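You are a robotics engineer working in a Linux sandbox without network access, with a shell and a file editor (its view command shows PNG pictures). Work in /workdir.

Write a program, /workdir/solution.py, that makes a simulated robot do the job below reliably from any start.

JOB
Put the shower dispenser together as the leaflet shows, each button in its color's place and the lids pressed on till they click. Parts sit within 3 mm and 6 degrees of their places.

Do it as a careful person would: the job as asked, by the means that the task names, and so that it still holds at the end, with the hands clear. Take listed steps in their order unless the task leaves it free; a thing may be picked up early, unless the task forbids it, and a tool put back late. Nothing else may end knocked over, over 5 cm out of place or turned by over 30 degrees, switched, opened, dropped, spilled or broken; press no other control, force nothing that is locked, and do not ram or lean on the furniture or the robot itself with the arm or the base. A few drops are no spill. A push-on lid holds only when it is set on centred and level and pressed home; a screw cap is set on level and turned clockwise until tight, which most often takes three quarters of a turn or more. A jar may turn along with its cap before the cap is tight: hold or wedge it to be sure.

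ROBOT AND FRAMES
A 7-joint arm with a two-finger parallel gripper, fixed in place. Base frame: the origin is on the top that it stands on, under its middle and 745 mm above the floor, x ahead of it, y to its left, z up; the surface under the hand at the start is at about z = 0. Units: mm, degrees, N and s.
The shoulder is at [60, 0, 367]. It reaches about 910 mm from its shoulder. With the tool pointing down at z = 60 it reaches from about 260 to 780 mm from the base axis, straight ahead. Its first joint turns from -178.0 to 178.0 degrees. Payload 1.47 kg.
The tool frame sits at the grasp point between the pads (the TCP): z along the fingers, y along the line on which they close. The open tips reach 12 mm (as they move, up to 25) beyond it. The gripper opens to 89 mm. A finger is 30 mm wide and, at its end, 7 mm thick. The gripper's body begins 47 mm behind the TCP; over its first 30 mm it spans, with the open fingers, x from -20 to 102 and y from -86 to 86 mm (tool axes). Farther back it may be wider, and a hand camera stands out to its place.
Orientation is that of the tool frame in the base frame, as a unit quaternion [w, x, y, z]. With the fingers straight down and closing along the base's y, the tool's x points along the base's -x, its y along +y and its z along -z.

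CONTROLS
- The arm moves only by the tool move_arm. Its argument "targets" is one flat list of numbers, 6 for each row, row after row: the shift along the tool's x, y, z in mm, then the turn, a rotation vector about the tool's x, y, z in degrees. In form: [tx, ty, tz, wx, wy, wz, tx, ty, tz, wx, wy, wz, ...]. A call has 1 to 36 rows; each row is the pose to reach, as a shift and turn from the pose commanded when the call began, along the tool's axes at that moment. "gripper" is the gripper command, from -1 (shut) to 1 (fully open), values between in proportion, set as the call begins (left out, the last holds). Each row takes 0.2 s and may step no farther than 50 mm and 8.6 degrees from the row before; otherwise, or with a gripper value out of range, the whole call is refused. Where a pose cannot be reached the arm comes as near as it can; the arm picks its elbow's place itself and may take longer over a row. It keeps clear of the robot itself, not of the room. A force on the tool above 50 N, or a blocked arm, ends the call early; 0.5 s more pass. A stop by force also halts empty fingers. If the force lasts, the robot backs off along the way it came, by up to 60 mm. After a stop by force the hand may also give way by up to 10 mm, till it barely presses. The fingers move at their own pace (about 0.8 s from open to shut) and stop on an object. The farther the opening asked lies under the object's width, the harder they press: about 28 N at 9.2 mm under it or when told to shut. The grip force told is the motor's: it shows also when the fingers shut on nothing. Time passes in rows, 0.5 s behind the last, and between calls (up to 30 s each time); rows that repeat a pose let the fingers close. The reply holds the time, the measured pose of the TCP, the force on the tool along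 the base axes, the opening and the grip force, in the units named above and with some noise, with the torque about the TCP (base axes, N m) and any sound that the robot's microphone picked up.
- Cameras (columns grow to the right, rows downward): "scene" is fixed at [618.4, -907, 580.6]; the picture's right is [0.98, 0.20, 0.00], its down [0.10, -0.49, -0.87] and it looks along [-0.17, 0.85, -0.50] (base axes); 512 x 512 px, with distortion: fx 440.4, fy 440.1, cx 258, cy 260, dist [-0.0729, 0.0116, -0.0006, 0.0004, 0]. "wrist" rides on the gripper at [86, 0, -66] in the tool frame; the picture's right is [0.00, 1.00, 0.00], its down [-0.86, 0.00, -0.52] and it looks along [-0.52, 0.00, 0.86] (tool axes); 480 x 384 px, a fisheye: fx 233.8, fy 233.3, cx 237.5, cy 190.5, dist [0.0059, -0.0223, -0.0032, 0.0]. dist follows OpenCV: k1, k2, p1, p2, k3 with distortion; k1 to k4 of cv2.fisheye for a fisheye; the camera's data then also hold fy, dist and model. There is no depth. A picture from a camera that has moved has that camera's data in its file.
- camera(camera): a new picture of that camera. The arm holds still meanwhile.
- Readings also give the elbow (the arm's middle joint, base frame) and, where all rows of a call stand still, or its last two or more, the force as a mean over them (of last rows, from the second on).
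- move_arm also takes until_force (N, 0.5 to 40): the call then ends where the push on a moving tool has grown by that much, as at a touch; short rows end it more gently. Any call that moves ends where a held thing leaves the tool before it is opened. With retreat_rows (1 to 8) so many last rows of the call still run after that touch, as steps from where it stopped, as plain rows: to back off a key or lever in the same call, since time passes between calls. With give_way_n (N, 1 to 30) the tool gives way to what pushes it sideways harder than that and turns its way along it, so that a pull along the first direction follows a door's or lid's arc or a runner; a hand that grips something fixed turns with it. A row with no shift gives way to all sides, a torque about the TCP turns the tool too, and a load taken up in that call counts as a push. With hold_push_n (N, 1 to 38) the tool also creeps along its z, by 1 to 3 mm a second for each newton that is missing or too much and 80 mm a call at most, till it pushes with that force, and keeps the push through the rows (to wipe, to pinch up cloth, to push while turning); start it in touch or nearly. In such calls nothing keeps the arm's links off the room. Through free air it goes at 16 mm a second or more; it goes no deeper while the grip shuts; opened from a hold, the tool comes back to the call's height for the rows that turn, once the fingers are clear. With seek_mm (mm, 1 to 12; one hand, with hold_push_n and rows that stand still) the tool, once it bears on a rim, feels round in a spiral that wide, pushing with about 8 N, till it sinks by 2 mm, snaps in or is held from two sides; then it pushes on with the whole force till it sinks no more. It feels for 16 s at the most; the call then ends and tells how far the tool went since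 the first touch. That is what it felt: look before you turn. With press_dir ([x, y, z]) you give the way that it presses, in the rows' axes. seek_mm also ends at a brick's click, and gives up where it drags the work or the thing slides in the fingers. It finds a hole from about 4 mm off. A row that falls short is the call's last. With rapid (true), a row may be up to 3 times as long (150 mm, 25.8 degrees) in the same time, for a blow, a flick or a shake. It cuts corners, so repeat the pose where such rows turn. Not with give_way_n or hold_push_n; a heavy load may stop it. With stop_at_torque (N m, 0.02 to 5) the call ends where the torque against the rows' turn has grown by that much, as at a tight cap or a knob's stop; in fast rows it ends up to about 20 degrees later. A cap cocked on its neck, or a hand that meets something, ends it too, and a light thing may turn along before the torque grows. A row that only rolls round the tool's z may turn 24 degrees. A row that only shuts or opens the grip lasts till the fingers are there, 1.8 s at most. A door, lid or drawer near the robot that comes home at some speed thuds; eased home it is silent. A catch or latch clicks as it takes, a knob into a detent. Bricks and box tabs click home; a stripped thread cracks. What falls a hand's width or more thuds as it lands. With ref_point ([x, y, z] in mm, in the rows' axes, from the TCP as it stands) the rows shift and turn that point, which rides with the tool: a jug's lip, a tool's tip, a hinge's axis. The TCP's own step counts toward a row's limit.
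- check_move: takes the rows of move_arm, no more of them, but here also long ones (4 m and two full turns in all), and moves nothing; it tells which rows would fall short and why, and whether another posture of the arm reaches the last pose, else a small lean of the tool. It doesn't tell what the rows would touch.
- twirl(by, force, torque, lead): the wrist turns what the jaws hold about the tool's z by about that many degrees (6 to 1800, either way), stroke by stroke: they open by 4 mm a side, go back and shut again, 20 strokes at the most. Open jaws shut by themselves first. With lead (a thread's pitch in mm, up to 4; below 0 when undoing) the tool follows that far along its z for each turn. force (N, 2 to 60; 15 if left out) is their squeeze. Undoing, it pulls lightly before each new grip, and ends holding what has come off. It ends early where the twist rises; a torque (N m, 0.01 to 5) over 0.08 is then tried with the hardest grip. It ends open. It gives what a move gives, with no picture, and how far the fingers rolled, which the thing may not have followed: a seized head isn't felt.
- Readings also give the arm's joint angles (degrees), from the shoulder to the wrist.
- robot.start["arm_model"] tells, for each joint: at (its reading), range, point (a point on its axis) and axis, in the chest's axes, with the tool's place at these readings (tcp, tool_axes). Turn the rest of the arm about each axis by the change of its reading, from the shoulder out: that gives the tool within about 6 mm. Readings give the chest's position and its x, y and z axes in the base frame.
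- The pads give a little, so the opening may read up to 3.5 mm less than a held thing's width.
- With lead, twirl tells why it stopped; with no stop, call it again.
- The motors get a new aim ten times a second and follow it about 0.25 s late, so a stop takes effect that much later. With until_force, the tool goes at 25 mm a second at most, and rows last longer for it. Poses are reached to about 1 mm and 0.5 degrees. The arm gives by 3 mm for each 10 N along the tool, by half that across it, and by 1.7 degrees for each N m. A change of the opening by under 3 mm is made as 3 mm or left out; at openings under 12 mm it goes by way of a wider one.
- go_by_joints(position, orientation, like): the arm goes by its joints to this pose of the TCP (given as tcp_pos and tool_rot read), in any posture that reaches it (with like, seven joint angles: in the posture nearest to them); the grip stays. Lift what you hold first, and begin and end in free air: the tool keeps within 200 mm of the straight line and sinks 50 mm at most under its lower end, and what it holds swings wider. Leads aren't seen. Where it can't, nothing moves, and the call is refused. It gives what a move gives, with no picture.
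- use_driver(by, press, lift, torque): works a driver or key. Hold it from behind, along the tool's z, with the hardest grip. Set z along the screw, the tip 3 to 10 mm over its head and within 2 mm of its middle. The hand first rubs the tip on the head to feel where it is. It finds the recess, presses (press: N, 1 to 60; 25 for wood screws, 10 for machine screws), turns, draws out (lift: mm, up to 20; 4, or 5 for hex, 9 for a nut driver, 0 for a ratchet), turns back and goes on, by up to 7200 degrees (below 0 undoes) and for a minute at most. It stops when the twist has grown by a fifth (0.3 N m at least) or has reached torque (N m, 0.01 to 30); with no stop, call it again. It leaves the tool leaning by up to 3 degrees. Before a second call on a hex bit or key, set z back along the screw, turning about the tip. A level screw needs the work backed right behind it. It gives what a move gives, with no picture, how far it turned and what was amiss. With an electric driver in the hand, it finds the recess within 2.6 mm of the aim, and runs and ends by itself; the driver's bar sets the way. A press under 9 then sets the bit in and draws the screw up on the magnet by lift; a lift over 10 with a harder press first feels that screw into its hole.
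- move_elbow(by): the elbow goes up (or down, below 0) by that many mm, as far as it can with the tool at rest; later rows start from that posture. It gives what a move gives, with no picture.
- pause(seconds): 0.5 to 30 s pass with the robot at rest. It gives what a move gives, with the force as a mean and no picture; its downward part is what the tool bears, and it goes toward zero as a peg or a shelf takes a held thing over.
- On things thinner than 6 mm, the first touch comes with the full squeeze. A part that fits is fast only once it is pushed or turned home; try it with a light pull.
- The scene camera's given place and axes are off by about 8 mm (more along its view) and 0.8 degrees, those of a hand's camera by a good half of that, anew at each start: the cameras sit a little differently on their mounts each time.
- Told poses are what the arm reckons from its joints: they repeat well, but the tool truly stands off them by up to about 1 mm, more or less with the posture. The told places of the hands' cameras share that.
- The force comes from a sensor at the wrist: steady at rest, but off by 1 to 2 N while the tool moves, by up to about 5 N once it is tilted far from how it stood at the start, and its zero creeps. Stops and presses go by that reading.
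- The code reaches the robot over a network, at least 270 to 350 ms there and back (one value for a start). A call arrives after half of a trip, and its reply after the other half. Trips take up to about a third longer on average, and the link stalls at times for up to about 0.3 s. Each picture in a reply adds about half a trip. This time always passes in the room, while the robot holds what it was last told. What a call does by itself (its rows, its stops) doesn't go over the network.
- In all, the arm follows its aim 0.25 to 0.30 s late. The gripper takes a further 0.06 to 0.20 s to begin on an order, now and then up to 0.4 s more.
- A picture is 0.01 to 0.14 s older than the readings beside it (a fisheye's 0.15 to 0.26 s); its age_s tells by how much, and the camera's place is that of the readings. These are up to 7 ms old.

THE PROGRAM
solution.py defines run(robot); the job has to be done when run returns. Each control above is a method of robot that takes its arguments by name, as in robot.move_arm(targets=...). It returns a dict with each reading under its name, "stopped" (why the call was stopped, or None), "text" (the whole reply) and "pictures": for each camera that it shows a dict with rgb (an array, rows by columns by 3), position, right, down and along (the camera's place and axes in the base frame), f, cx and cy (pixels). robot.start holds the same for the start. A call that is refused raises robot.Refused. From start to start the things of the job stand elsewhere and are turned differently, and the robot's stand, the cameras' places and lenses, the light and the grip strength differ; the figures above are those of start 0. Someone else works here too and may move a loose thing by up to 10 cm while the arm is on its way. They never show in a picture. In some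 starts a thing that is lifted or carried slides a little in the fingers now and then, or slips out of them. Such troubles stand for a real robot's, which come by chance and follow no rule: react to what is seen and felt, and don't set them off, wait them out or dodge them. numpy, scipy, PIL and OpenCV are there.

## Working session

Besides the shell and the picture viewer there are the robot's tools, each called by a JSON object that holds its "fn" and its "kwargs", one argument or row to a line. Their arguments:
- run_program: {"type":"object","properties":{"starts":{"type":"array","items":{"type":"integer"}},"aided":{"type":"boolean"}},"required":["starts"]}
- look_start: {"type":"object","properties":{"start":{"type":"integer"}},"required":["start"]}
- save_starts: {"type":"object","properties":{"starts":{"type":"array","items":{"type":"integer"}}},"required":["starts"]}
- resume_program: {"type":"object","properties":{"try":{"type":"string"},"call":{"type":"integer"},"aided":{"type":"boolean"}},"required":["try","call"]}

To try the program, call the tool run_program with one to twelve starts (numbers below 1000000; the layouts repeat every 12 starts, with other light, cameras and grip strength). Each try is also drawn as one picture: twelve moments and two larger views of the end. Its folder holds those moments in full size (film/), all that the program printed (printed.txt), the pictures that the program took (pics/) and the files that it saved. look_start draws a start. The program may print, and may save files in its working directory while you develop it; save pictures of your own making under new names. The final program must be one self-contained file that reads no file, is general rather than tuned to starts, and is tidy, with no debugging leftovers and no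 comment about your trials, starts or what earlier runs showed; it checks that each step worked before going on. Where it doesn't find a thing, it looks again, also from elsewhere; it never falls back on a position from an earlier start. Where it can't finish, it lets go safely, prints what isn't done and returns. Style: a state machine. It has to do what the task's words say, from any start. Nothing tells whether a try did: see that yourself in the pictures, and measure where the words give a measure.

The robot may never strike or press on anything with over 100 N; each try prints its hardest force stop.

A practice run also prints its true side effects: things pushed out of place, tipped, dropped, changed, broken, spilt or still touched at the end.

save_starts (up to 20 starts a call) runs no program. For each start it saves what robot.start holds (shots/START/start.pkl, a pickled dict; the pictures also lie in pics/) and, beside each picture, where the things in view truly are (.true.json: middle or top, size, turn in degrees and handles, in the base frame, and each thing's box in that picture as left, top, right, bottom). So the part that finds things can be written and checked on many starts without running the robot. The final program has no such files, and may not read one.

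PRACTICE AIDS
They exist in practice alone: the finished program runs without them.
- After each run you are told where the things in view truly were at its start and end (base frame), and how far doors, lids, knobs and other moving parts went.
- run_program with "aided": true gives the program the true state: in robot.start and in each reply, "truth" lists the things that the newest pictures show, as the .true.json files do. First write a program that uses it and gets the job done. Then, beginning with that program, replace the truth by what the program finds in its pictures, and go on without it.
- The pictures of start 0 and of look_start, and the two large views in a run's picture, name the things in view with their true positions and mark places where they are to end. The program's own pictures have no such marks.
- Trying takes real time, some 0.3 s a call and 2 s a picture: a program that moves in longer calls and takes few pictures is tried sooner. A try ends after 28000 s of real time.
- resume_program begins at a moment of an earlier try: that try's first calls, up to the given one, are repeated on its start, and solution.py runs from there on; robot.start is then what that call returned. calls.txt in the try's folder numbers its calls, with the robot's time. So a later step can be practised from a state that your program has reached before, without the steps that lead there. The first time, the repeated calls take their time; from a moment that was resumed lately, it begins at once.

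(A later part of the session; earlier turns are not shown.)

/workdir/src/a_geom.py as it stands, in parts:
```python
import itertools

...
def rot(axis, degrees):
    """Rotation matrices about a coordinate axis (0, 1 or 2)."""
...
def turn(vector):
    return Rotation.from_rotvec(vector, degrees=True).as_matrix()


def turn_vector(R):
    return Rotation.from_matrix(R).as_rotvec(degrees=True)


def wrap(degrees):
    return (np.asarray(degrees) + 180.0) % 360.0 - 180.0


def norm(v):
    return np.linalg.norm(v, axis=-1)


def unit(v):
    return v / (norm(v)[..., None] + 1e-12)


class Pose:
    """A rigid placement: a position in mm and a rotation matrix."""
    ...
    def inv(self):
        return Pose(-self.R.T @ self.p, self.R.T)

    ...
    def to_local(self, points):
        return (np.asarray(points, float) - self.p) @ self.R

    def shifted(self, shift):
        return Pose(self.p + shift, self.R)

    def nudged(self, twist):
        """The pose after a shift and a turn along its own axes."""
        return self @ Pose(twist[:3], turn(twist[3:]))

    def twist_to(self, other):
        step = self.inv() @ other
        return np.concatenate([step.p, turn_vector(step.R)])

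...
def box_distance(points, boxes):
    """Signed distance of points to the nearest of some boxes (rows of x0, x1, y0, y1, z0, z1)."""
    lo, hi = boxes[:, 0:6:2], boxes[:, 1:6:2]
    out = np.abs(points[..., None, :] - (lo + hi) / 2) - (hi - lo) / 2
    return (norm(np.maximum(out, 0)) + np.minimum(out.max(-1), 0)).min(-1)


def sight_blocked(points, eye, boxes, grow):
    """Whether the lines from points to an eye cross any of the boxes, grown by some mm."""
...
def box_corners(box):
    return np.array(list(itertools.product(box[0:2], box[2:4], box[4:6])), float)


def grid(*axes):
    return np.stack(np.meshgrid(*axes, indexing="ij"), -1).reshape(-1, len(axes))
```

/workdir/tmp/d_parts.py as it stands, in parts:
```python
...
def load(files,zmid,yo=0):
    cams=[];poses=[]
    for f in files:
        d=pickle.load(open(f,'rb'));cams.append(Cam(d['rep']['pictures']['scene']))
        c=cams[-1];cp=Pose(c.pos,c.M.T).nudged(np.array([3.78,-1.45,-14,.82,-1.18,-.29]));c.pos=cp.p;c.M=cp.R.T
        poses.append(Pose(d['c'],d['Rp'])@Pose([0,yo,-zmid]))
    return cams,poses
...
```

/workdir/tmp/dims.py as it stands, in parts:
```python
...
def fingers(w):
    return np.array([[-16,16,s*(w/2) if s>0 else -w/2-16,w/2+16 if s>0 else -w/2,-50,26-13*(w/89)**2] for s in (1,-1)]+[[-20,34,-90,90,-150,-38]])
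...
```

View /workdir/tmp/a.png

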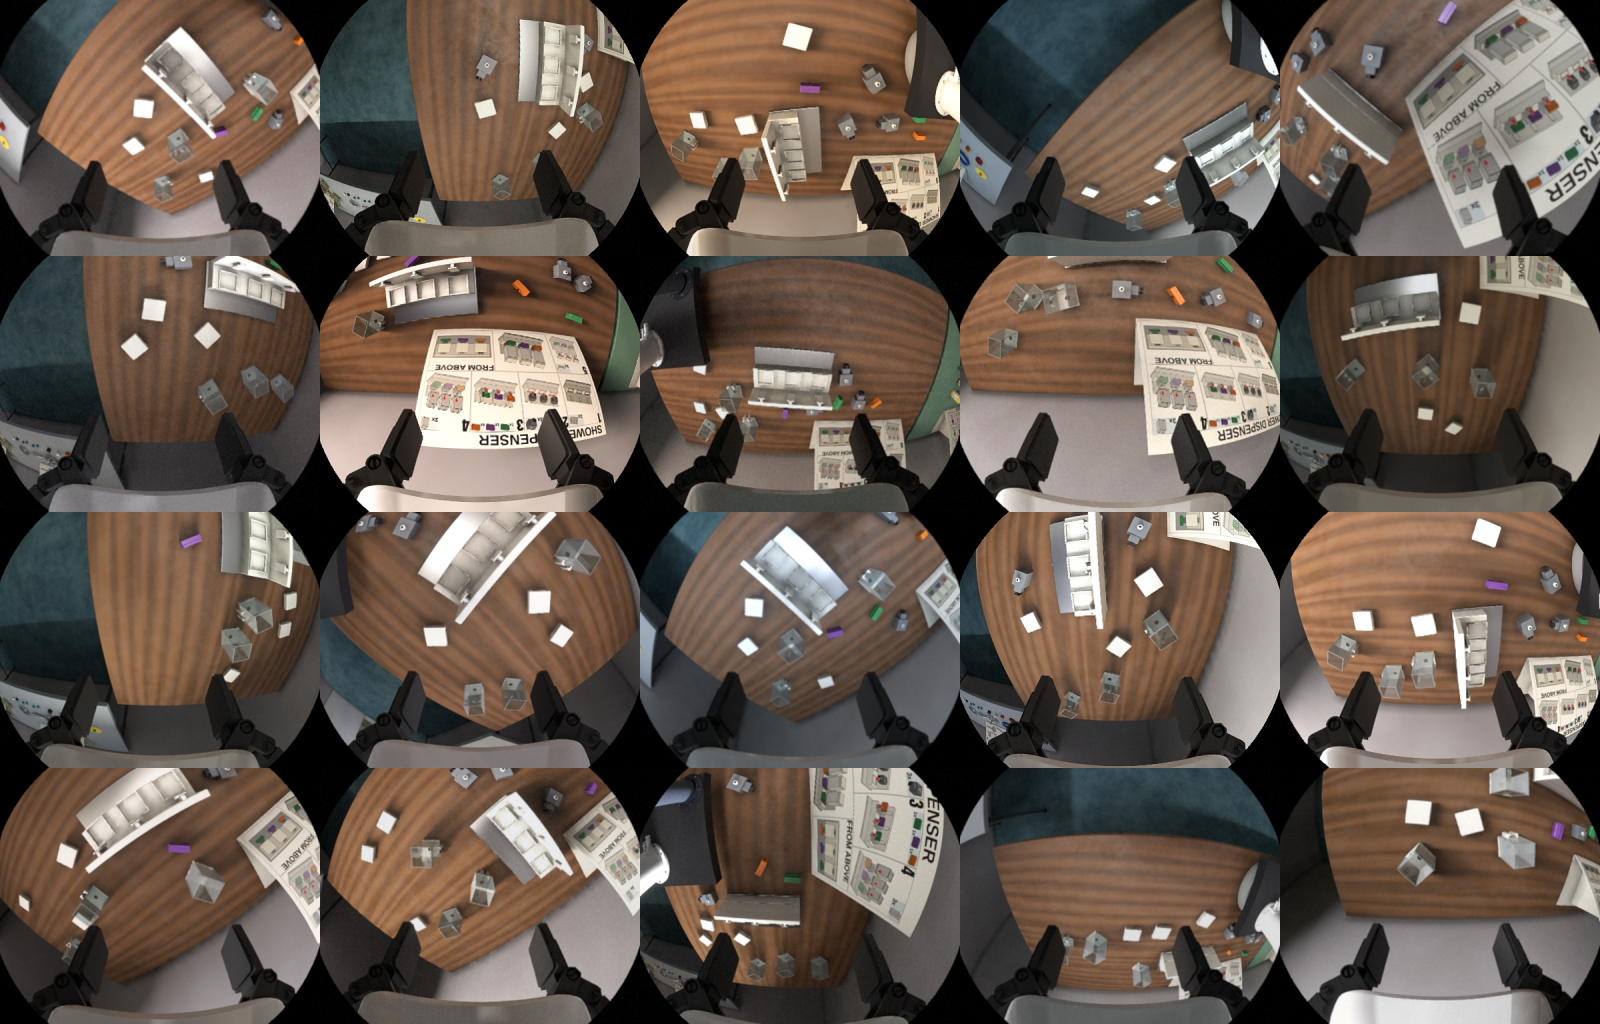

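```bash
cd /workdir; cat > src/b_shapes.py <<'E'


# ---------------------------------------------------------------- the kit and the robot's mount


class Shape:
    """A thing made of boxes: rows of x0, x1, y0, y1, z0, z1, edge radius and tone.

    `bulk` bounds it for collisions. Boxes listed in `glass` hide nothing, and those in
    `plain` give no edges. `grips` are the pairs of faces that the fingers can take, as a
    closing axis and the box between them."""

    def __init__(self, name, boxes, bulk, step=3.0, glass=(), plain=(), grips=(), rests=(), symmetry=1):
        self.name = name
        self.boxes = np.array(boxes, float)
        self.bulk = np.array(bulk, float)
        self.opaque = np.delete(self.boxes, list(glass), 0)
        self.grips = [(axis, np.array(box, float)) for axis, box in grips]
        self.rests = [turn(vector) for vector in [(0, 0, 0), *rests]]
        self.symmetry = symmetry
        self.corners = np.concatenate([box_corners(box) for box in self.boxes])
        self.middle = (self.corners.min(0) + self.corners.max(0)) / 2
        self.radius = norm(self.corners - self.middle).max()
        self._sample_edges(step, plain)

    def _sample_edges(self, step, plain):
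        samples = []
        for index, box in enumerate(self.boxes):
            if index in plain:
                continue
            same_tone = self.boxes[(self.boxes[:, 7] == box[7]) & (np.arange(len(self.boxes)) != index)]
            for axis, side1, side2 in itertools.product(range(3), (0, 1), (0, 1)):
                i, j = (axis + 1) % 3, (axis + 2) % 3
                low, high = box[2 * axis] + box[6] + 1, box[2 * axis + 1] - box[6] - 1
                count = int((high - low) // step) + 1
                n1, n2 = np.eye(3)[i] * (2 * side1 - 1), np.eye(3)[j] * (2 * side2 - 1)
                edge = (index * 3 + axis) * 4 + side1 * 2 + side2
                for along in (low + high) / 2 + (np.arange(count) - (count - 1) / 2) * step:
                    point = np.zeros(3)
                    point[[axis, i, j]] = along, box[2 * i + side1], box[2 * j + side2]
                    probes = point + 0.7 * np.array([n1 - n2, n2 - n1, n1 + n2])
                    if not len(same_tone) or (box_distance(probes, same_tone) > 0).all():
                        samples.append((point, np.eye(3)[axis], n1, n2, box[6], edge))
        self.point, self.tangent, self.n1, self.n2, self.rounding, self.edge = map(np.array, zip(*samples))

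    def outline(self, eye):
        """Edge points as seen from an eye, and whether each faces it and is a contour."""
        to_eye = eye - self.point
        a, b = (to_eye * self.n1).sum(1), (to_eye * self.n2).sum(1)
        contour = a * b < 0
        normal = unit(np.where(contour[:, None], self.n1 * np.abs(b)[:, None] + self.n2 * np.abs(a)[:, None],
                               self.n1 + self.n2))
        return self.point + self.rounding[:, None] * (normal - self.n1 - self.n2), (a > 0) | (b > 0), contour

    def resting(self, rest, x, y, yaw):
        """The pose in which it lies on the table in one of its rests, its middle over x, y."""
        R = rot(2, yaw) @ self.rests[rest]
        middle = R @ self.middle
        return Pose((x - middle[0], y - middle[1], -(self.corners @ R[2]).min()), R)


WHITE, GREY, DARK, CLEAR, TINT, TINT_BACK = range(6)
BAYS = (-78.0, 0.0, 78.0)
SEAT_Y, SEAT_Z = 11.8, 50.0
SIDES = [(90, 0, 0), (-90, 0, 0), (0, 90, 0), (0, -90, 0)]
OVER = [(180, 0, 0)]

STAND = Shape(
    "stand",
    [[-120, 120, -65, 65, 0, 12, 1.5, GREY], [-114, 114, -12, 51, 12, 50, 1, WHITE],
     [-114, 114, 50, 61, 12, 122, 1.5, WHITE]]
    + [[x - 8.5, x + 8.5, 39.5, 43, 86, 120, 0, WHITE] for x in BAYS]
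    + [[x - 22.7, x + 22.7, -11, 34.6, 50, 56, 0, DARK] for x in BAYS],
    bulk=[[-120, 120, -65, 65, 0, 12], [-114, 114, -12, 51, 0, 50], [-114, 114, 50, 61, 0, 122]]
    + [[x - 8.5, x + 8.5, 39.5, 51, 86, 120] for x in BAYS]
    + [[x - 22.7, x + 22.7, -11, 34.6, 50, 56] for x in BAYS],
    step=4.0, plain=(6, 7, 8))
PUMP = Shape(
    "pump",
    [[-20, 20, -20, 20, 0, 34, 0, GREY], [-12, 12, -38, -19, 9, 29.3, 2, GREY],
     [-8, 8, -48, -44.5, 9, 28.5, 0, DARK], [-3, 3, -45, -37, 9, 28, 0, DARK], [-5, 5, -5, 5, 33, 42, 0, WHITE]],
    bulk=[[-20, 20, -20, 20, 0, 34], [-12, 12, -38, -20, 1, 29], [-8, 8, -48, -38, 9, 29], [-6, 6, -6, 6, 34, 42]],
    step=2.0, plain=(3, 4), rests=SIDES[:1] + SIDES[2:] + OVER,
    grips=[(0, [-20, 20, -20, 20, 0, 34]), (1, [-8, 8, -48, 20, 9, 28])])
CHAMBER = Shape(
    "chamber",
    [[-26, 26, -26, 26, 0, 9.3, 0, WHITE], [-26, 26, -26, 26, 9.3, 90, 0, CLEAR],
     [-13.4, -4, 25, 35.4, 0, 35, 0, WHITE], [4, 13.4, 25, 35.4, 0, 35, 0, WHITE]],
    bulk=[[-26, 26, -26, 26, 0, 90], [-13.4, 13.4, 26, 35.4, 0, 35]],
    glass=(1,), rests=SIDES + OVER,
    grips=[(0, [-26, 26, -26, 26, 0, 90]), (1, [-26, 26, -26, 26, 38, 90])])
LID = Shape(
    "lid",
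    [[-26.5, 26.5, -26.5, 26.5, 6.8, 21, 3, WHITE], [-22.7, 22.7, -22.7, 22.7, 0, 7, 0, GREY]],
    bulk=[[-26.5, 26.5, -26.5, 26.5, 6.8, 21], [-22.7, 22.7, -22.7, 22.7, 0, 7]],
    step=2.5, rests=SIDES[:1] + OVER, symmetry=4,
    grips=[(0, [-26.5, 26.5, -24, 24, 9, 19]), (1, [-24, 24, -26.5, 26.5, 9, 19])])
BUTTON = Shape(
    "button",
    [[-22, 22, -8, -1.8, 0, 30, 1, TINT], [-22, -3.4, -2, 8, 0, 30, 0, TINT], [3.4, 22, -2, 8, 0, 30, 0, TINT],
     [-4, 4, -2, 8, 22.4, 30, 0, TINT]],
    bulk=[[-22, 22, -8, 8, 0, 30]],
    step=2.0, rests=SIDES + OVER,
    grips=[(0, [-22, 22, -8, 8, 0, 30]), (1, [-22, 22, -8, 8, 0, 30])])

# The plate, pedestal, pole and foot of the robot, in the base frame.
MOUNT = np.array([[-140, 140, -140, 210, 70, 100], [-95, 95, -95, 95, 0, 70], [-115, -55, 135, 195, 100, 1200],
                  [-5, 125, -65, 65, 100, 430]], float)
E
cat > src/c_view.py <<'E'


# ---------------------------------------------------------------- pictures

# The wrist camera in the tool frame; its axes are right, down and along.
WRIST_CAMERA = Pose((86.4, 0.0, -67.0), rot(1, -31.1) @ rot(2, 90))


def finger_reach(opening):
    """How far the fingertips stand beyond the TCP."""
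    return np.sqrt(55.0 ** 2 - (opening / 2 - 9) ** 2) - 30


def finger_boxes(opening):
    half, tip = opening / 2, finger_reach(opening)
    right = np.array([[-15.7, 15.7, half, half + 7.2, tip - 46, tip],
                      [-9, 9, half, half + 14, tip - 50, tip - 10],
                      [-16, 16, half - 3, half + 19, tip - 62, tip - 39],
                      [-9, 9, half, half + 32, -90, tip - 50],
                      [-9, 9, half, min(half + 48, 86), -90, tip - 58]])
    left = right[:, [0, 1, 3, 2, 4, 5]] * [1, 1, -1, -1, 1, 1]
    return np.concatenate([right, left])


PALM = np.array([[-20, 32, -51, 51, -100, -47], [-37, 38, -51, 51, -152, -90]], float)
FITTINGS = np.array([[70, 108, -17, 17, -100, -56], [35, 80, -7, 7, -128, -80], [-56, -20, -18, 18, -122, -82]], float)


class View:
    """A picture with its camera. `mount` corrects the told camera pose, along its own axes."""

    def __init__(self, picture, opening=None, mount=np.zeros(6)):
        self.rgb = np.asarray(picture["rgb"])
        self.size = np.array(self.rgb.shape[1::-1])
        axes = np.array([picture["right"], picture["down"], picture["along"]], float).T
        self.told = Pose(picture["position"], Rotation.from_matrix(axes).as_matrix())
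        self.focal = np.array([picture["f"], picture.get("fy", picture["f"])])
        self.centre = np.array([picture["cx"], picture["cy"]])
        self.dist = np.array(picture.get("dist", np.zeros(5)), float)
        self.fisheye = picture.get("model") == "fisheye"
        self.opening = opening
        self.tool = self.told @ WRIST_CAMERA.inv()
        self.smooth = cv2.GaussianBlur(self.rgb.astype(np.float32), (0, 0), 0.6)
        self.set_mount(mount)

    def set_mount(self, mount):
        self.camera = self.told.nudged(mount)
        self.eye = self.camera.p

    def project(self, points, camera=None):
        local = (camera or self.camera).to_local(points)
        k, across, depth = self.dist, local[..., :2], local[..., 2]
        if self.fisheye:
            r = norm(across) + 1e-9
            t = np.arctan2(r, depth)
            bent = np.where(t < 1.3, t * np.polyval([k[3], k[2], k[1], k[0], 1], t * t), 9.0)
            return across * (bent / r)[..., None] * self.focal + self.centre
        flat = across / np.maximum(depth, 1e-3)[..., None]
        x, y = flat[..., 0], flat[..., 1]
        r2 = np.minimum(x * x + y * y, 2.0)
        skew = np.stack([2 * k[2] * x * y + k[3] * (r2 + 2 * x * x), k[2] * (r2 + 2 * y * y) + 2 * k[3] * x * y], -1)
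        bent = flat * np.polyval([k[4], k[1], k[0], 1], r2)[..., None] + np.clip(skew, -0.1, 0.1)
        return np.clip(bent * self.focal + self.centre, -1e4, 1e4)

    def in_frame(self, pixels, border=3):
        inside = ((pixels > border) & (pixels < self.size - 1 - border)).all(-1)
        return inside & (norm(pixels - self.centre) < 0.51 * self.size[0] - border) if self.fisheye else inside

    def behind_hand(self, points, grow):
        if self.opening is None:
            return np.zeros(len(points), bool)
        hand = np.concatenate([finger_boxes(self.opening), PALM + [0, 4, -4, 4, 0, 4]])
        return sight_blocked(self.tool.to_local(points), self.tool.to_local(self.eye), hand, grow)

    def sees(self, points, solids=(), grow=3.0):
        """Which points show in the picture, hidden neither by the hand nor by (pose, boxes) pairs."""
        seen = self.in_frame(self.project(points))
        seen[seen] = ~self.behind_hand(points[seen], grow)
        for pose, boxes in solids:
            seen[seen] = ~sight_blocked(pose.to_local(points[seen]), pose.to_local(self.eye), boxes, grow)
        return seen

    def sample(self, image, points):
        return sample(image, self.project(points))

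    @functools.cached_property
    def chroma(self):
        """Per pixel: warmth (red over blue), lean (magenta over green) and brightness, as logarithms."""
        r, g, b = np.log(cv2.GaussianBlur(self.smooth, (0, 0), 0.6) + 8).transpose(2, 0, 1)
        return np.stack([r - b, r + b - 2 * g, (r + g + b) / 3], -1)

    @functools.cached_property
    def bare(self):
        """The chroma that the bare wooden top would have at each pixel."""
        chroma = self.chroma
        warmth, lean = chroma[..., 0], chroma[..., 1]
        brown = (warmth > 0.3) & (warmth < 1.3) & (lean > -0.15) & (lean < 0.35)
        if brown.mean() < 0.01:
            return np.broadcast_to(np.float32([0.7, 0.05, 4.4]), chroma.shape)
        typical = np.median(chroma[brown & (warmth >= np.percentile(warmth[brown], 30))], 0)
        expected = np.broadcast_to(typical, chroma.shape)
        for _ in range(3):
            ratio = warmth / expected[..., 0]
            wood = (ratio > 0.72) & (ratio < 1.4) & (np.abs(lean - expected[..., 1]) < 0.15)
            wood = cv2.erode(wood.astype(np.float32), np.ones((5, 5)))
            weight = cv2.blur(cv2.blur(wood, (35, 35)), (35, 35))[..., None]
            total = cv2.blur(cv2.blur(chroma * wood[..., None], (35, 35)), (35, 35))
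            expected = (total + 0.02 * typical) / (weight + 0.02)
        return expected

    @functools.cached_property
    def foreign(self):
        """Per pixel, from 0 where it shows bare wood to 1 where it shows something else."""
        ratio = self.chroma[..., 0] / self.bare[..., 0]
        lean = np.abs(self.chroma[..., 1] - self.bare[..., 1])
        signs = [(0.85 - ratio) / 0.3, (ratio - 1.3) / 0.3, (lean - 0.12) / 0.15]
        return np.clip(np.max(signs, 0), 0, 1).astype(np.float32)


def sample(image, pixels, how=cv2.INTER_LINEAR):
    """Values of an image at an array of pixel positions."""
    flat = pixels.reshape(-1, 2).astype(np.float32)
    padded = np.concatenate([flat, np.zeros((512 - len(flat) % 512, 2), np.float32)]).reshape(-1, 512, 2)
    values = cv2.remap(image, padded, None, how, borderMode=cv2.BORDER_REPLICATE)
    return values.reshape((-1,) + image.shape[2:])[:len(flat)].reshape(pixels.shape[:-1] + image.shape[2:])
E
sed -i 's/^import itertools/import functools\nimport itertools/' src/a_geom.py
cat > build.sh <<'E'
#!/bin/bash
cd /workdir; cat src/[a-z]_*.py > dev/lib.py; cat dev/lib.py "$@" > solution.py
E
chmod +x build.sh; cat src/[a-z]_*.py > dev/lib.py
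cat > tmp/l.py <<'E'
import sys; sys.path.insert(0,'dev')
from lib import *
import pickle,json
ims=[]
for s in range(12,32):
    d=pickle.load(open(f'shots/{s}/start.pkl','rb'))
    v=View(d['pictures']['wrist'],89)
    if s<14: print(v.tool.p,d['tcp_pos'],turn_vector(v.tool.R@np.diag([-1,1,-1])),d['tool_rot'])
    ims.append(cv2.resize((v.foreign*255).astype(np.uint8),(320,256),interpolation=cv2.INTER_AREA))
cv2.imwrite('tmp/a.png',np.vstack([np.hstack(ims[i:i+5]) for i in (0,5,10,15)]))
for s in (0,12,24): print([(t['centre'],t['yaw']) for t in json.load(open(f'shots/{s}/pics/000_scene.true.json'))['things'][:4]])
E
python3 tmp/l.py
```

```text
[ 375.45439707 -245.52119871  345.44128023] [375.3, -245.6, 345.0] [0.05229716 0.03897389 0.01168752] [0.0, -0.001, 1.0, 0.0]
[389.63806749  65.20081448 359.3784987 ] [389.2, 65.4, 359.3] [-0.03917011 -0.11825361 -0.03541161] [0.001, -0.001, 1.0, 0.0]
[([370.0, -154.0, 61.0], -135.0), ([166.0, 87.0, 21.0], 149.0), ([184.0, 224.0, 15.0], -41.0), ([575.0, -181.0, 45.0], -52.0)]
[([370.0, -154.0, 61.0], -135.0), ([166.0, 87.0, 21.0], 149.0), ([184.0, 224.0, 15.0], -41.0), ([575.0, -181.0, 45.0], -52.0)]
[([370.0, -154.0, 61.0], -135.0), ([166.0, 87.0, 21.0], 149.0), ([184.0, 224.0, 15.0], -41.0), ([575.0, -181.0, 45.0], -52.0)]
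```

View /workdir/tmp/a.png

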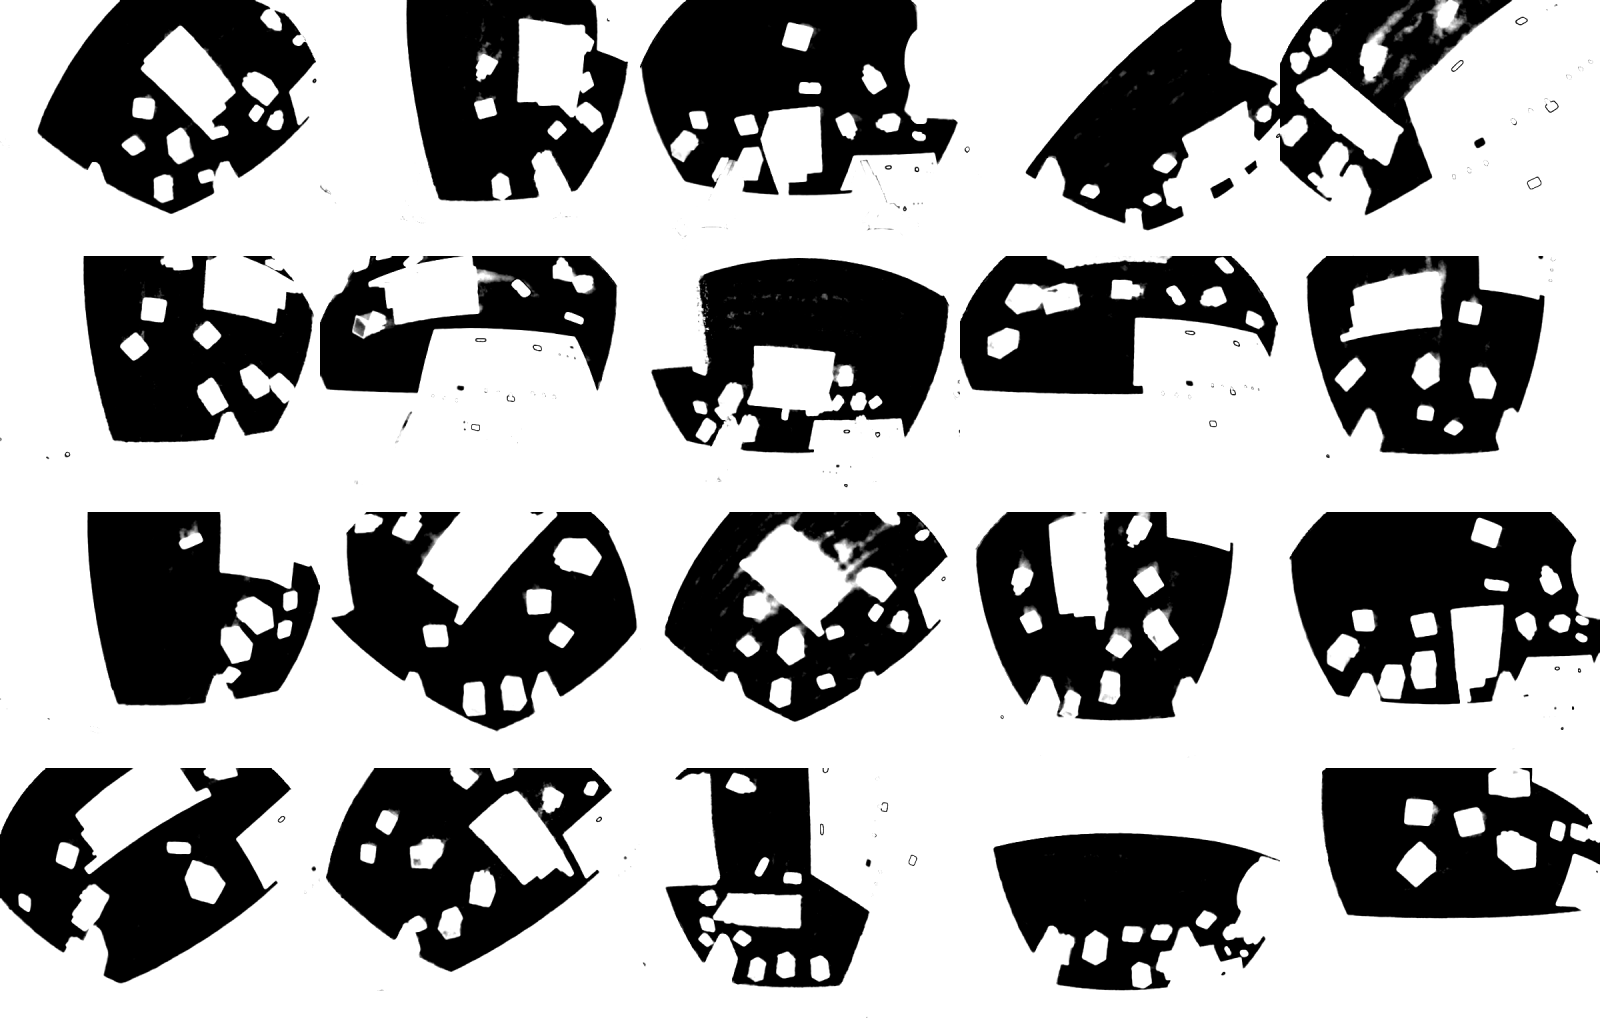

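```bash
cd /workdir; cat > src/d_plan.py <<'E'


# ---------------------------------------------------------------- kinematics and clearance

SHOULDER = np.array([60.0, 0.0, 367.0])
UPPER_ARM = np.array([52.5, 0.0, 293.0])
FOREARM = np.array([77.5, 0.0, -342.5])
WRIST_TO_TCP = np.array([76.0, 0.0, -246.8])
JOINT_LOW = np.array([-175.0, -116, -175, -3, -175, -95, -175])
JOINT_HIGH = np.array([175.0, 118, 175, 181, 175, 178, 175])
FLIP = np.diag([1.0, -1.0, -1.0])
LINK_BOXES = [np.array([[-45, 95, -75, 75, 60, 345]], float), np.array([[-45, 120, -55, 55, -385, 50]], float),
              np.array([[-45, 118, -50, 50, -100, 60]], float)]


def tool_axes(heading, lean=0.0):
    """Fingers down, the camera looking towards `heading`; `lean` tips the fingers that way too."""
    return rot(2, heading) @ rot(1, -lean) @ np.diag([-1.0, 1.0, -1.0])


def link_frames(q):
    """Origins and axes of the upper arm, forearm, wrist and tool for rows of joint angles."""
    upper = rot(2, q[:, 0]) @ rot(1, q[:, 1]) @ rot(2, q[:, 2])
    fore = upper @ rot(1, q[:, 3] - 180)
    hand = fore @ rot(2, -q[:, 4]) @ rot(1, q[:, 5])
    elbow = SHOULDER + upper @ UPPER_ARM
    wrist = elbow + fore @ FOREARM
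    return [(np.tile(SHOULDER, (len(q), 1)), upper), (elbow, fore), (wrist, hand),
            (wrist + hand @ WRIST_TO_TCP, hand @ rot(2, -q[:, 6]) @ FLIP)]


def tool_at(q):
    origins, axes = link_frames(np.array([q]))[-1]
    return Pose(origins[0], axes[0])


def postures(tool):
    """Joint angles that reach a tool pose, found for a sweep of the last joint, and how awkward they are."""
    q7 = np.arange(-168.0, 169.0, 3.0)
    hand = tool.R @ FLIP @ rot(2, q7)
    span = tool.p - hand @ WRIST_TO_TCP - SHOULDER
    a, b = norm(UPPER_ARM), norm(FOREARM)
    cosine = (a * a + b * b - norm(span) ** 2) / (2 * a * b)
    q7, hand, span, cosine = (v[np.abs(cosine) < 1] for v in (q7, hand, span, cosine))
    bend = np.degrees(np.arccos(cosine) - np.arcsin(UPPER_ARM[0] / a) - np.arcsin(FOREARM[0] / b))
    fore = rot(1, -bend)
    line = unit(UPPER_ARM + fore @ FOREARM)
    side = np.cross(Y, line)
    span, pitch_axis = unit(span), hand[:, :, 1]
    along = (pitch_axis * span).sum(1)
    across = pitch_axis - along[:, None] * span
    k = -(fore[:, :, 2] * line).sum(1) * along / ((fore[:, :, 2] * side).sum(1) * norm(across) + 1e-9)
    up = unit(Z - span * span[:, 2:])
    found, swivels = [], []
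    for sign in (1, -1):
        out = k[:, None] * unit(across) + sign * np.sqrt(np.maximum(1 - k * k, 0))[:, None] * np.cross(span, unit(across))
        upper = np.stack([out, np.cross(span, out), span], -1) @ np.stack([side, np.cross(line, side), line], -2)
        wrist = np.swapaxes(upper @ fore, 1, 2) @ hand
        q1, q2, q3, q5, q6 = np.degrees([
            np.arctan2(upper[:, 1, 2], upper[:, 0, 2]), np.arccos(np.clip(upper[:, 2, 2], -1, 1)),
            np.arctan2(upper[:, 2, 1], -upper[:, 2, 0]), np.arctan2(wrist[:, 0, 1], wrist[:, 1, 1]),
            np.arctan2(-wrist[:, 2, 0], wrist[:, 2, 2])])
        swivel = np.degrees(np.arccos(np.clip(-(out * up).sum(1), -1, 1)))
        for shoulder in ([q1, q2, q3], [wrap(q1 + 180), -q2, wrap(q3 + 180)]):
            found.append(np.stack([*shoulder, 180 - bend, q5, q6, q7], 1)[np.abs(k) <= 1])
            swivels.append(swivel[np.abs(k) <= 1])
    q, swivel = np.concatenate(found), np.concatenate(swivels)
    room = np.minimum(q - JOINT_LOW, JOINT_HIGH - q)
    cost = ((swivel / 35) ** 2 + (np.maximum(22 - room, 0) ** 2).sum(1) / 150 + (q[:, 2] / 110) ** 2
            + (q[:, 4] / 110) ** 2 + (np.maximum(45 - q[:, 3], 0) / 15) ** 2)
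    usable = (room > 4).all(1) & (swivel < 75) & (q[:, 3] > 27)
    order = np.argsort(cost[usable])
    return q[usable][order], cost[usable][order]


def placed_boxes(origins, axes, boxes):
    """Centres, axes and half sizes of boxes that ride on each of several frames."""
    centres = origins[:, None] + np.einsum("nij,kj->nki", axes, (boxes[:, 0:6:2] + boxes[:, 1:6:2]) / 2)
    halves = np.tile((boxes[:, 1:6:2] - boxes[:, 0:6:2]) / 2, (len(origins), 1))
    return centres.reshape(-1, 3), np.repeat(axes, len(boxes), 0), halves


class Obstacles:
    """Boxes to keep off, from (pose, boxes, margin) triples."""

    FAR = 60.0

    def __init__(self, solids):
        self.solids = list(solids)
        parts = [placed_boxes(pose.p[None], pose.R[None], boxes) for pose, boxes, _ in self.solids]
        self.centres, self.axes, self.halves = (np.concatenate(column) for column in zip(*parts))
        self.margins = np.concatenate([np.full(len(boxes), margin) for _, boxes, margin in self.solids])

    def clearance(self, origins, axes, boxes):
        """For each frame, the least gap (by separating axes) between its boxes and the obstacles."""
        centres, frames, halves = placed_boxes(origins, axes, boxes)
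        offset = np.einsum("abi,bij->abj", centres[:, None] - self.centres, self.axes)
        rough = norm(np.maximum(np.abs(offset) - self.halves, 0)) - norm(halves)[:, None] - self.margins
        a, b = np.nonzero(rough < self.FAR)
        t, mine, theirs = offset[a, b], halves[a], self.halves[b]
        R = np.swapaxes(self.axes[b], 1, 2) @ frames[a]
        own = np.swapaxes(R, 1, 2)
        crosses = np.cross(np.eye(3)[None, :, None], own[:, None]).reshape(-1, 9, 3)
        tests = unit(np.concatenate([np.broadcast_to(np.eye(3), own.shape), own, crosses], 1))
        gaps = np.abs(tests @ t[..., None]) - np.abs(tests) @ theirs[..., None] - np.abs(tests @ R) @ mine[..., None]
        gaps = np.where(norm(tests) > 0.5, gaps[..., 0], -np.inf).max(1) - self.margins[b]
        least = np.full(len(origins), self.FAR)
        np.minimum.at(least, a // len(boxes), gaps)
        return least

    def hand_clearance(self, origins, axes, opening, load=None):
        """The same for the hand at some tool frames; `load` is a held shape and its pose in the tool."""
        least = self.clearance(origins, axes, np.concatenate([finger_boxes(opening), PALM, FITTINGS]))
        if load:
            shape, held = load
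            least = np.minimum(least, self.clearance(origins + axes @ held.p, axes @ held.R, shape.bulk))
        return least

    def tool_clearance(self, tools, opening, load=None):
        return self.hand_clearance(np.array([t.p for t in tools]), np.array([t.R for t in tools]), opening, load).min()

    def link_clearance(self, q):
        frames = link_frames(q)
        return np.min([self.clearance(*frame, boxes) for frame, boxes in zip(frames, LINK_BOXES)], 0)

    def posture(self, tool, near=None):
        """The easiest posture for a tool pose whose links stay clear, and its cost, or None."""
        q, cost = postures(tool)
        if near is not None and len(q):
            apart = posture_gap(q, near)
            order = np.argsort(cost + (apart / 25) ** 2)
            order = order[apart[order] < 50]
            q, cost = q[order], cost[order]
        for first in range(0, min(len(q), 48), 12):
            clear = self.link_clearance(q[first:first + 12]) > 0
            if clear.any():
                return q[first + clear.argmax()], cost[first + clear.argmax()]
        return None

    def path_is_free(self, path, opening, load, margin):
        for start, end in zip(path, path[1:]):
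            q = np.linspace(start, end, int(joint_travel(start, end) / 25) + 2)
            if self.hand_clearance(*link_frames(q)[-1], opening, load).min() < margin:
                return False
            if self.link_clearance(q[1:-1]).min(initial=0) < 0:
                return False
        return True

    def joint_path(self, start, goal, opening, load):
        """A free path through joint space, by way of raised or drawn-in postures if need be."""
        ends = link_frames(np.array([start, goal]))[-1]
        margin = min(15.0, self.hand_clearance(*ends, opening, load).min() - 4)
        leave, arrive = self._detours(start), self._detours(goal)
        paths = [[start, *first, *last[::-1], goal] for first in leave for last in arrive]
        paths.sort(key=lambda path: sum(joint_travel(a, b) + 60 for a, b in zip(path, path[1:])))
        return next((path for path in paths if self.path_is_free(path, opening, load, margin)), None)

    def _detours(self, q):
        tool = tool_at(q)
        out = unit((tool.p - SHOULDER) * [1, 1, 0])
        raised = [self.posture(tool.shifted(shift), q) for shift in (90 * Z, 180 * Z, 120 * Z + 80 * out, 120 * Z - 80 * out)]
        raised = [[found[0]] for found in raised if found]
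        bearing = np.clip(np.degrees(np.arctan2(out[1], out[0])), -170, 170)
        drawn_in = [np.array([bearing, tilt, 0, bend, 0, 180 - bend - tilt, q[6]]) for tilt, bend in ((-25, 125), (-8, 105))]
        return [[]] + raised + [lead + [via] for via in drawn_in for lead in [[]] + raised[:2]]


def posture_gap(q, other):
    """The largest joint difference; joints 1 and 3 count as one while they line up."""
    step = q - other
    apart = np.abs(step)
    apart[:, 0] = np.abs(step[:, 0] + step[:, 2] * np.cos(np.radians(other[1])))
    apart[:, 2] *= max(abs(np.sin(np.radians(other[1]))), 0.3)
    return apart.max(1)


def joint_travel(start, end):
    """A rough bound in mm on how far the hand moves between two postures."""
    step = np.abs(end - start)
    step[0] = abs(end[0] + end[2] - start[0] - start[2])
    return float(norm(step * [10, 10, 4, 9, 4, 5, 2]))
E
cat > src/e_arm.py <<'E'


# ---------------------------------------------------------------- the arm


class Setback(Exception):
    """A step did not work out."""


class Dropped(Setback):
    """The held part has left the fingers."""


class Arm:
    """Moves the robot in the base frame and keeps its latest readings."""

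    WIDE = 88.9

    def __init__(self, robot):
        self.robot = robot
        self.mount = np.zeros(6)
        self.load = None
        self.sounds = ""
        self.take_readings(robot.start)

    def take_readings(self, reply):
        w, x, y, z = reply["tool_rot"]
        self.pose = Pose(reply["tcp_pos"], Rotation.from_quat([x, y, z, w]).as_matrix())
        self.joints = np.array(reply["joint angles"], float)
        self.opening = float(reply["width"])
        self.force = np.array(reply["ft_force"], float)
        self.reply = reply
        return reply["stopped"]

    def rows(self, target, step):
        twist = self.pose.twist_to(target)
        count = int(np.clip(np.ceil(norm(twist[:3]) / step), 1, 30))
        count = int(max(count, np.ceil(norm(twist[:3]) / 48), np.ceil(norm(twist[3:]) / 8)))
        return [twist * (k + 1) / count for k in range(count)]

    def move(self, target, step=30.0, settle=1, opening=None, **options):
        """A straight move; returns why it was stopped, or None."""
        rows = self.rows(target, step)
        if opening is not None:
            options["gripper"] = float(np.clip(2 * opening / self.WIDE - 1, -1, 1))
        return self.take_readings(self.robot.move_arm(targets=np.ravel(rows + rows[-1:] * settle).tolist(), **options))

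    def set_opening(self, opening):
        return self.move(self.pose, settle=3, opening=opening)

    def follow(self, path):
        """Goes along a joint path in legs short enough to stay near their straight lines."""
        for start, end in zip(path, path[1:]):
            for q in np.linspace(start, end, self.legs(start, end) + 1)[1:]:
                tool = tool_at(q)
                x, y, z, w = Rotation.from_matrix(tool.R).as_quat().tolist()
                try:
                    reply = self.robot.go_by_joints(position=tool.p.tolist(), orientation=[w, x, y, z], like=q.tolist())
                except self.robot.Refused as refusal:
                    return f"refused: {refusal}"
                if self.take_readings(reply):
                    return reply["stopped"]
        return None

    @staticmethod
    def legs(start, end):
        for count in range(1, 6):
            tcp = link_frames(np.linspace(start, end, 2 * count + 1))[-1][0]
            bulge = tcp[1::2] - (tcp[:-1:2] + tcp[2::2]) / 2
            if norm(bulge).max() < 110 and bulge[:, 2].min() > -30:
                break
        return count

    def look(self, camera="wrist"):
        picture = self.robot.camera(camera=camera)["pictures"][camera]
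        return View(picture, self.opening, self.mount) if camera == "wrist" else View(picture)
E
cat > src/f_table.py <<'E'


# ---------------------------------------------------------------- the table top

BASE = Pose()
SURVEY_HEIGHT = 470.0


class TableMap:
    """Where the wooden top lies and where things stand on it, gathered from several pictures."""

    CELL, HALF = 5.0, 1100.0

    def __init__(self):
        axis = np.arange(-self.HALF, self.HALF + 1, self.CELL)
        self.shape = (len(axis), len(axis))
        self.points = grid(axis, axis, [2.0])
        self.wood = np.zeros(len(self.points), bool)
        self.covered = np.ones(len(self.points), np.float32)
        self.looks = np.zeros(len(self.points))
        self.frame, self.half = BASE, np.zeros(2)

    def add(self, view):
        close = norm(self.points[:, :2] - view.eye[:2]) < (2.2 if view.fisheye else 5.0) * view.eye[2]
        cells = np.flatnonzero(close)
        cells = cells[view.sees(self.points[cells], [(BASE, MOUNT)])]
        foreign = view.sample(view.foreign, self.points[cells])
        self.wood[cells] |= foreign < 0.3
        if view.fisheye:
            self.covered[cells] = np.minimum(self.covered[cells], foreign)
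            self.looks[cells] += norm(self.points[cells, :2] - view.eye[:2]) < view.eye[2]
        self._outline()

    def _outline(self):
        wood = cv2.morphologyEx(self.wood.reshape(self.shape).astype(np.uint8), cv2.MORPH_OPEN, np.ones((7, 7)))
        _, labels = cv2.connectedComponents(cv2.dilate(wood, np.ones((9, 9))))
        labels = labels.ravel() * wood.ravel()
        near = labels[(norm(self.points) < 700) & (labels > 0)]
        if not len(near):
            return
        top = self.points[labels == np.bincount(near).argmax(), :2]
        _, _, angle = cv2.minAreaRect(top.astype(np.float32))
        local = top @ rot(2, angle)[:2, :2]
        low, high = np.percentile(local, [0.3, 99.7], axis=0)
        self.frame = Pose.flat(0, 0, angle) @ Pose((*(low + high) / 2, 0))
        self.half = (high - low) / 2

    def inset(self, points):
        """How far points lie inside the table's edges."""
        return (self.half - np.abs(self.frame.to_local(points)[..., :2])).min(-1)

    def walls(self):
        """Beyond every edge there may be a wall, except where the robot's own plate reaches to it."""
        plate = self.frame.to_local(box_corners(MOUNT[0]))
        walls = []
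        for axis, sign in itertools.product((0, 1), (-1, 1)):
            edge = self.half[axis] + (250 if (sign * plate[:, axis]).max() > self.half[axis] - 30 else 15)
            box = np.array([-3000.0, 3000, -3000, 3000, -100, 2000])
            box[2 * axis:2 * axis + 2] = sorted([sign * edge, sign * 3000])
            walls.append(box)
        return np.array(walls)

    def survey_poses(self, wanted, solids):
        """Overhead tool poses, those first that show most of the top not yet seen `wanted` times."""
        cells = np.flatnonzero((self.inset(self.points) > 20) & (norm(self.points - SHOULDER * X) < 920)
                               & (self.looks < wanted) & (box_distance(self.points + 80 * Z, MOUNT) > 0))[::23]
        points, need = self.points[cells], wanted - self.looks[cells]
        choices = []
        for bearing, radius in itertools.product(range(-165, 166, 15), (330, 450, 600, 720)):
            R = tool_axes(bearing + 180, -31.0 if radius > 400 else -18.0)
            eye = SHOULDER * X + rot(2, bearing) @ X * radius + SURVEY_HEIGHT * Z
            if self.inset(eye) < 110:
                continue
            tool = Pose(eye - R @ WRIST_CAMERA.p, R)
            sight = (tool @ WRIST_CAMERA).to_local(points)
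            slope = sight[:, :2] / np.maximum(sight[:, 2:], 1)
            seen = (norm(points[:, :2] - eye[:2]) < 0.95 * eye[2]) & (slope[:, 1] > -0.95) & (slope[:, 1] < 0.45)
            for pose, boxes in [(BASE, MOUNT), *solids]:
                seen &= ~sight_blocked(pose.to_local(points), pose.to_local(eye), boxes, 3.0)
            choices.append((need[seen].sum(), tool))
        return [tool for gain, tool in sorted(choices, key=lambda choice: -choice[0]) if gain >= 12]
E
cat > dev/t7.py <<'E'

import pickle, time
def run(robot):
    raw = []
    cam = robot.camera
    arm = Arm(robot); table = TableMap()
    table.add(View(robot.start['pictures']['scene'])); table.add(View(robot.start['pictures']['wrist'], arm.opening))
    raw += [robot.start['pictures']['scene'], robot.start['pictures']['wrist']]
    arm.move(Pose([*arm.pose.p[:2], 380], arm.pose.R))
    used = []
    for k in range(9):
        obs = Obstacles([(BASE, MOUNT, 5), (table.frame, table.walls(), 0), (BASE, np.array([[-2000, 2000, -2000, 2000, -100, 290.]]), 0)])
        for tool in table.survey_poses(2, []):
            if any(norm(tool.p - p) < 130 for p in used): continue
            f = obs.posture(tool)
            path = f and obs.joint_path(arm.joints, f[0], 89, None)
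            if path: break
        else: break
        used.append(tool.p)
        why = arm.follow(path); arm.move(tool)
        if why: print(k, why, tool.p.round(), len(path), f[0].round(), arm.joints)
        pic = robot.camera(camera='wrist')['pictures']['wrist']; raw.append(pic)
        table.add(View(pic, arm.opening))
    print(len(used), table.frame.p.round(), round(table.frame.yaw), table.half.round(), arm.reply['time_s'])
    pickle.dump(raw, open('survey.pkl', 'wb'))
E
./build.sh dev/t7.py; cat > tmp/l.py <<'E'
import sys; sys.path.insert(0,'dev')
from lib import *
import pickle,json,time
np.set_printoptions(precision=1,suppress=True,linewidth=150)
for s in range(32):
    d=pickle.load(open(f'shots/{s}/start.pkl','rb'))
    t0=time.time();t=TableMap();t.add(View(d['pictures']['scene']));t.add(View(d['pictures']['wrist'],89))
    P=t.survey_poses(2,[])
    obs = Obstacles([(BASE, MOUNT, 5), (t.frame, t.walls(), 0), (BASE, np.array([[-2000, 2000, -2000, 2000, -100, 290.]]), 0)])
    q0=obs.posture(Pose([*d['tcp_pos'][:2],380],tool_axes(0)),np.array(d['joint angles']))
    f=obs.posture(P[0]); path=f and q0 and obs.joint_path(q0[0],f[0],89,None)
    if s<14 or not path: print(s,t.frame.p,round(t.frame.yaw),t.half,len(P),P[0].p,f and f[0],path and len(path),round(time.time()-t0,2))
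E
OMP_NUM_THREADS=1 python3 tmp/l.py
```

```text
0 [398.7 -51.2   0. ] 45 [397.7 604.6] 24 [ 456.5 -106.2  368.1] None None 0.36
1 [380. 265.   0.] 0 [650. 400.] 26 [415.5 205.2 368.1] None None 0.36
2 [ 162.5 -330.     0. ] 90 [640.  397.5] 24 [ 166.2 -396.5  368.1] None None 0.31
3 [392.   -8.9   0. ] 44 [399.5 637.7] 28 [ 456.5 -106.2  368.1] None None 0.3
4 [ 532.2 -142.1    0. ] 44 [398.9 463.8] 21 [ 456.5 -106.2  368.1] None None 0.29
5 [262.5 267.5   0. ] 0 [617.5 387.5] 29 [129.5 259.4 379.6] None None 0.32
6 [ 262.5 -275.     0. ] 90 [630.  392.5] 26 [ 292.6 -134.3  379.6] None None 0.34
7 [277.9 430.6   0. ] 1 [394.9 651.8] 22 [249.9 189.9 379.6] None None 0.33
8 [ 260. -235.    0.] 90 [625. 390.] 26 [319.4 -69.5 379.6] None None 0.3
9 [367.5 275.    0. ] 0 [652.5 400. ] 28 [415.5 205.2 368.1] None None 0.31
10 [297.8 259.1   0. ] 1 [614.  396.8] 28 [415.5 205.2 368.1] None None 0.28
11 [109.2 481.7   0. ] 45 [557.9 401.3] 20 [ 60.  410.4 368.1] None None 0.3
12 [428.8 -68.7   0. ] 45 [392.4 560.4] 23 [ 456.5 -106.2  368.1] None None 0.32
13 [401.1 244.    0. ] 1 [619.7 390.4] 26 [415.5 205.2 368.1] None None 0.38
14 [ 155.  -322.5    0. ] 0 [385.  622.5] 23 [ 166.2 -396.5  368.1] None None 0.32
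15 [375.    2.5   0. ] 45 [401.3 645.2] 28 [249.9 189.9 379.6] None None 0.32
16 [373.8 -11.2   0. ] 45 [394.2 639.9] 27 [ 456.5 -106.2  368.1] None None 0.33
17 [505.  257.5   0. ] 90 [392.5 365. ] 17 [415.5 205.2 368.1] None None 0.35
18 [ 260. -260.    0.] 90 [630. 395.] 26 [ 166.2 -396.5  368.1] None None 0.36
19 [272.5 412.5   0. ] 90 [647.5 392.5] 23 [292.6 134.3 379.6] None None 0.39
20 [ 257.5 -215.     0. ] 90 [635.  392.5] 27 [ 265.2 -355.5  368.1] None None 0.35
21 [398.8 260.8   0. ] 1 [622. 393.] 26 [415.5 205.2 368.1] None None 0.35
22 [581.8 253.6   0. ] 89 [390.9 332.4] 14 [415.5 205.2 368.1] None None 0.29
23 [ 92.2 430.3   0. ] 47 [608.8 385.7] 22 [166.2 396.5 368.1] None None 0.32
24 [416.3 -36.2   0. ] 45 [392.4 602.8] 24 [292.6 134.3 379.6] None None 0.37
25 [390. 265.   0.] 90 [405. 645.] 26 [415.5 205.2 368.1] None None 0.38
26 [ 170.  -332.5    0. ] 90 [632.5 385. ] 23 [ 194.3 -232.6  379.6] None None 0.34
27 [403.8 -11.2   0. ] 45 [401.3 639.9] 28 [ 456.5 -106.2  368.1] None None 0.33
28 [380.8 -21.6   0. ] 45 [392.9 631.7] 26 [292.6 134.3 379.6] None None 0.35
29 [232.5 267.5   0. ] 90 [397.5 637.5] 31 [415.5 205.2 368.1] None None 0.36
30 [ 252.5 -272.5    0. ] 90 [627.5 382.5] 26 [319.4 -69.5 379.6] None None 0.33
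31 [252.5 415.    0. ] 90 [620.  402.5] 23 [166.2 396.5 368.1] None None 0.37
```

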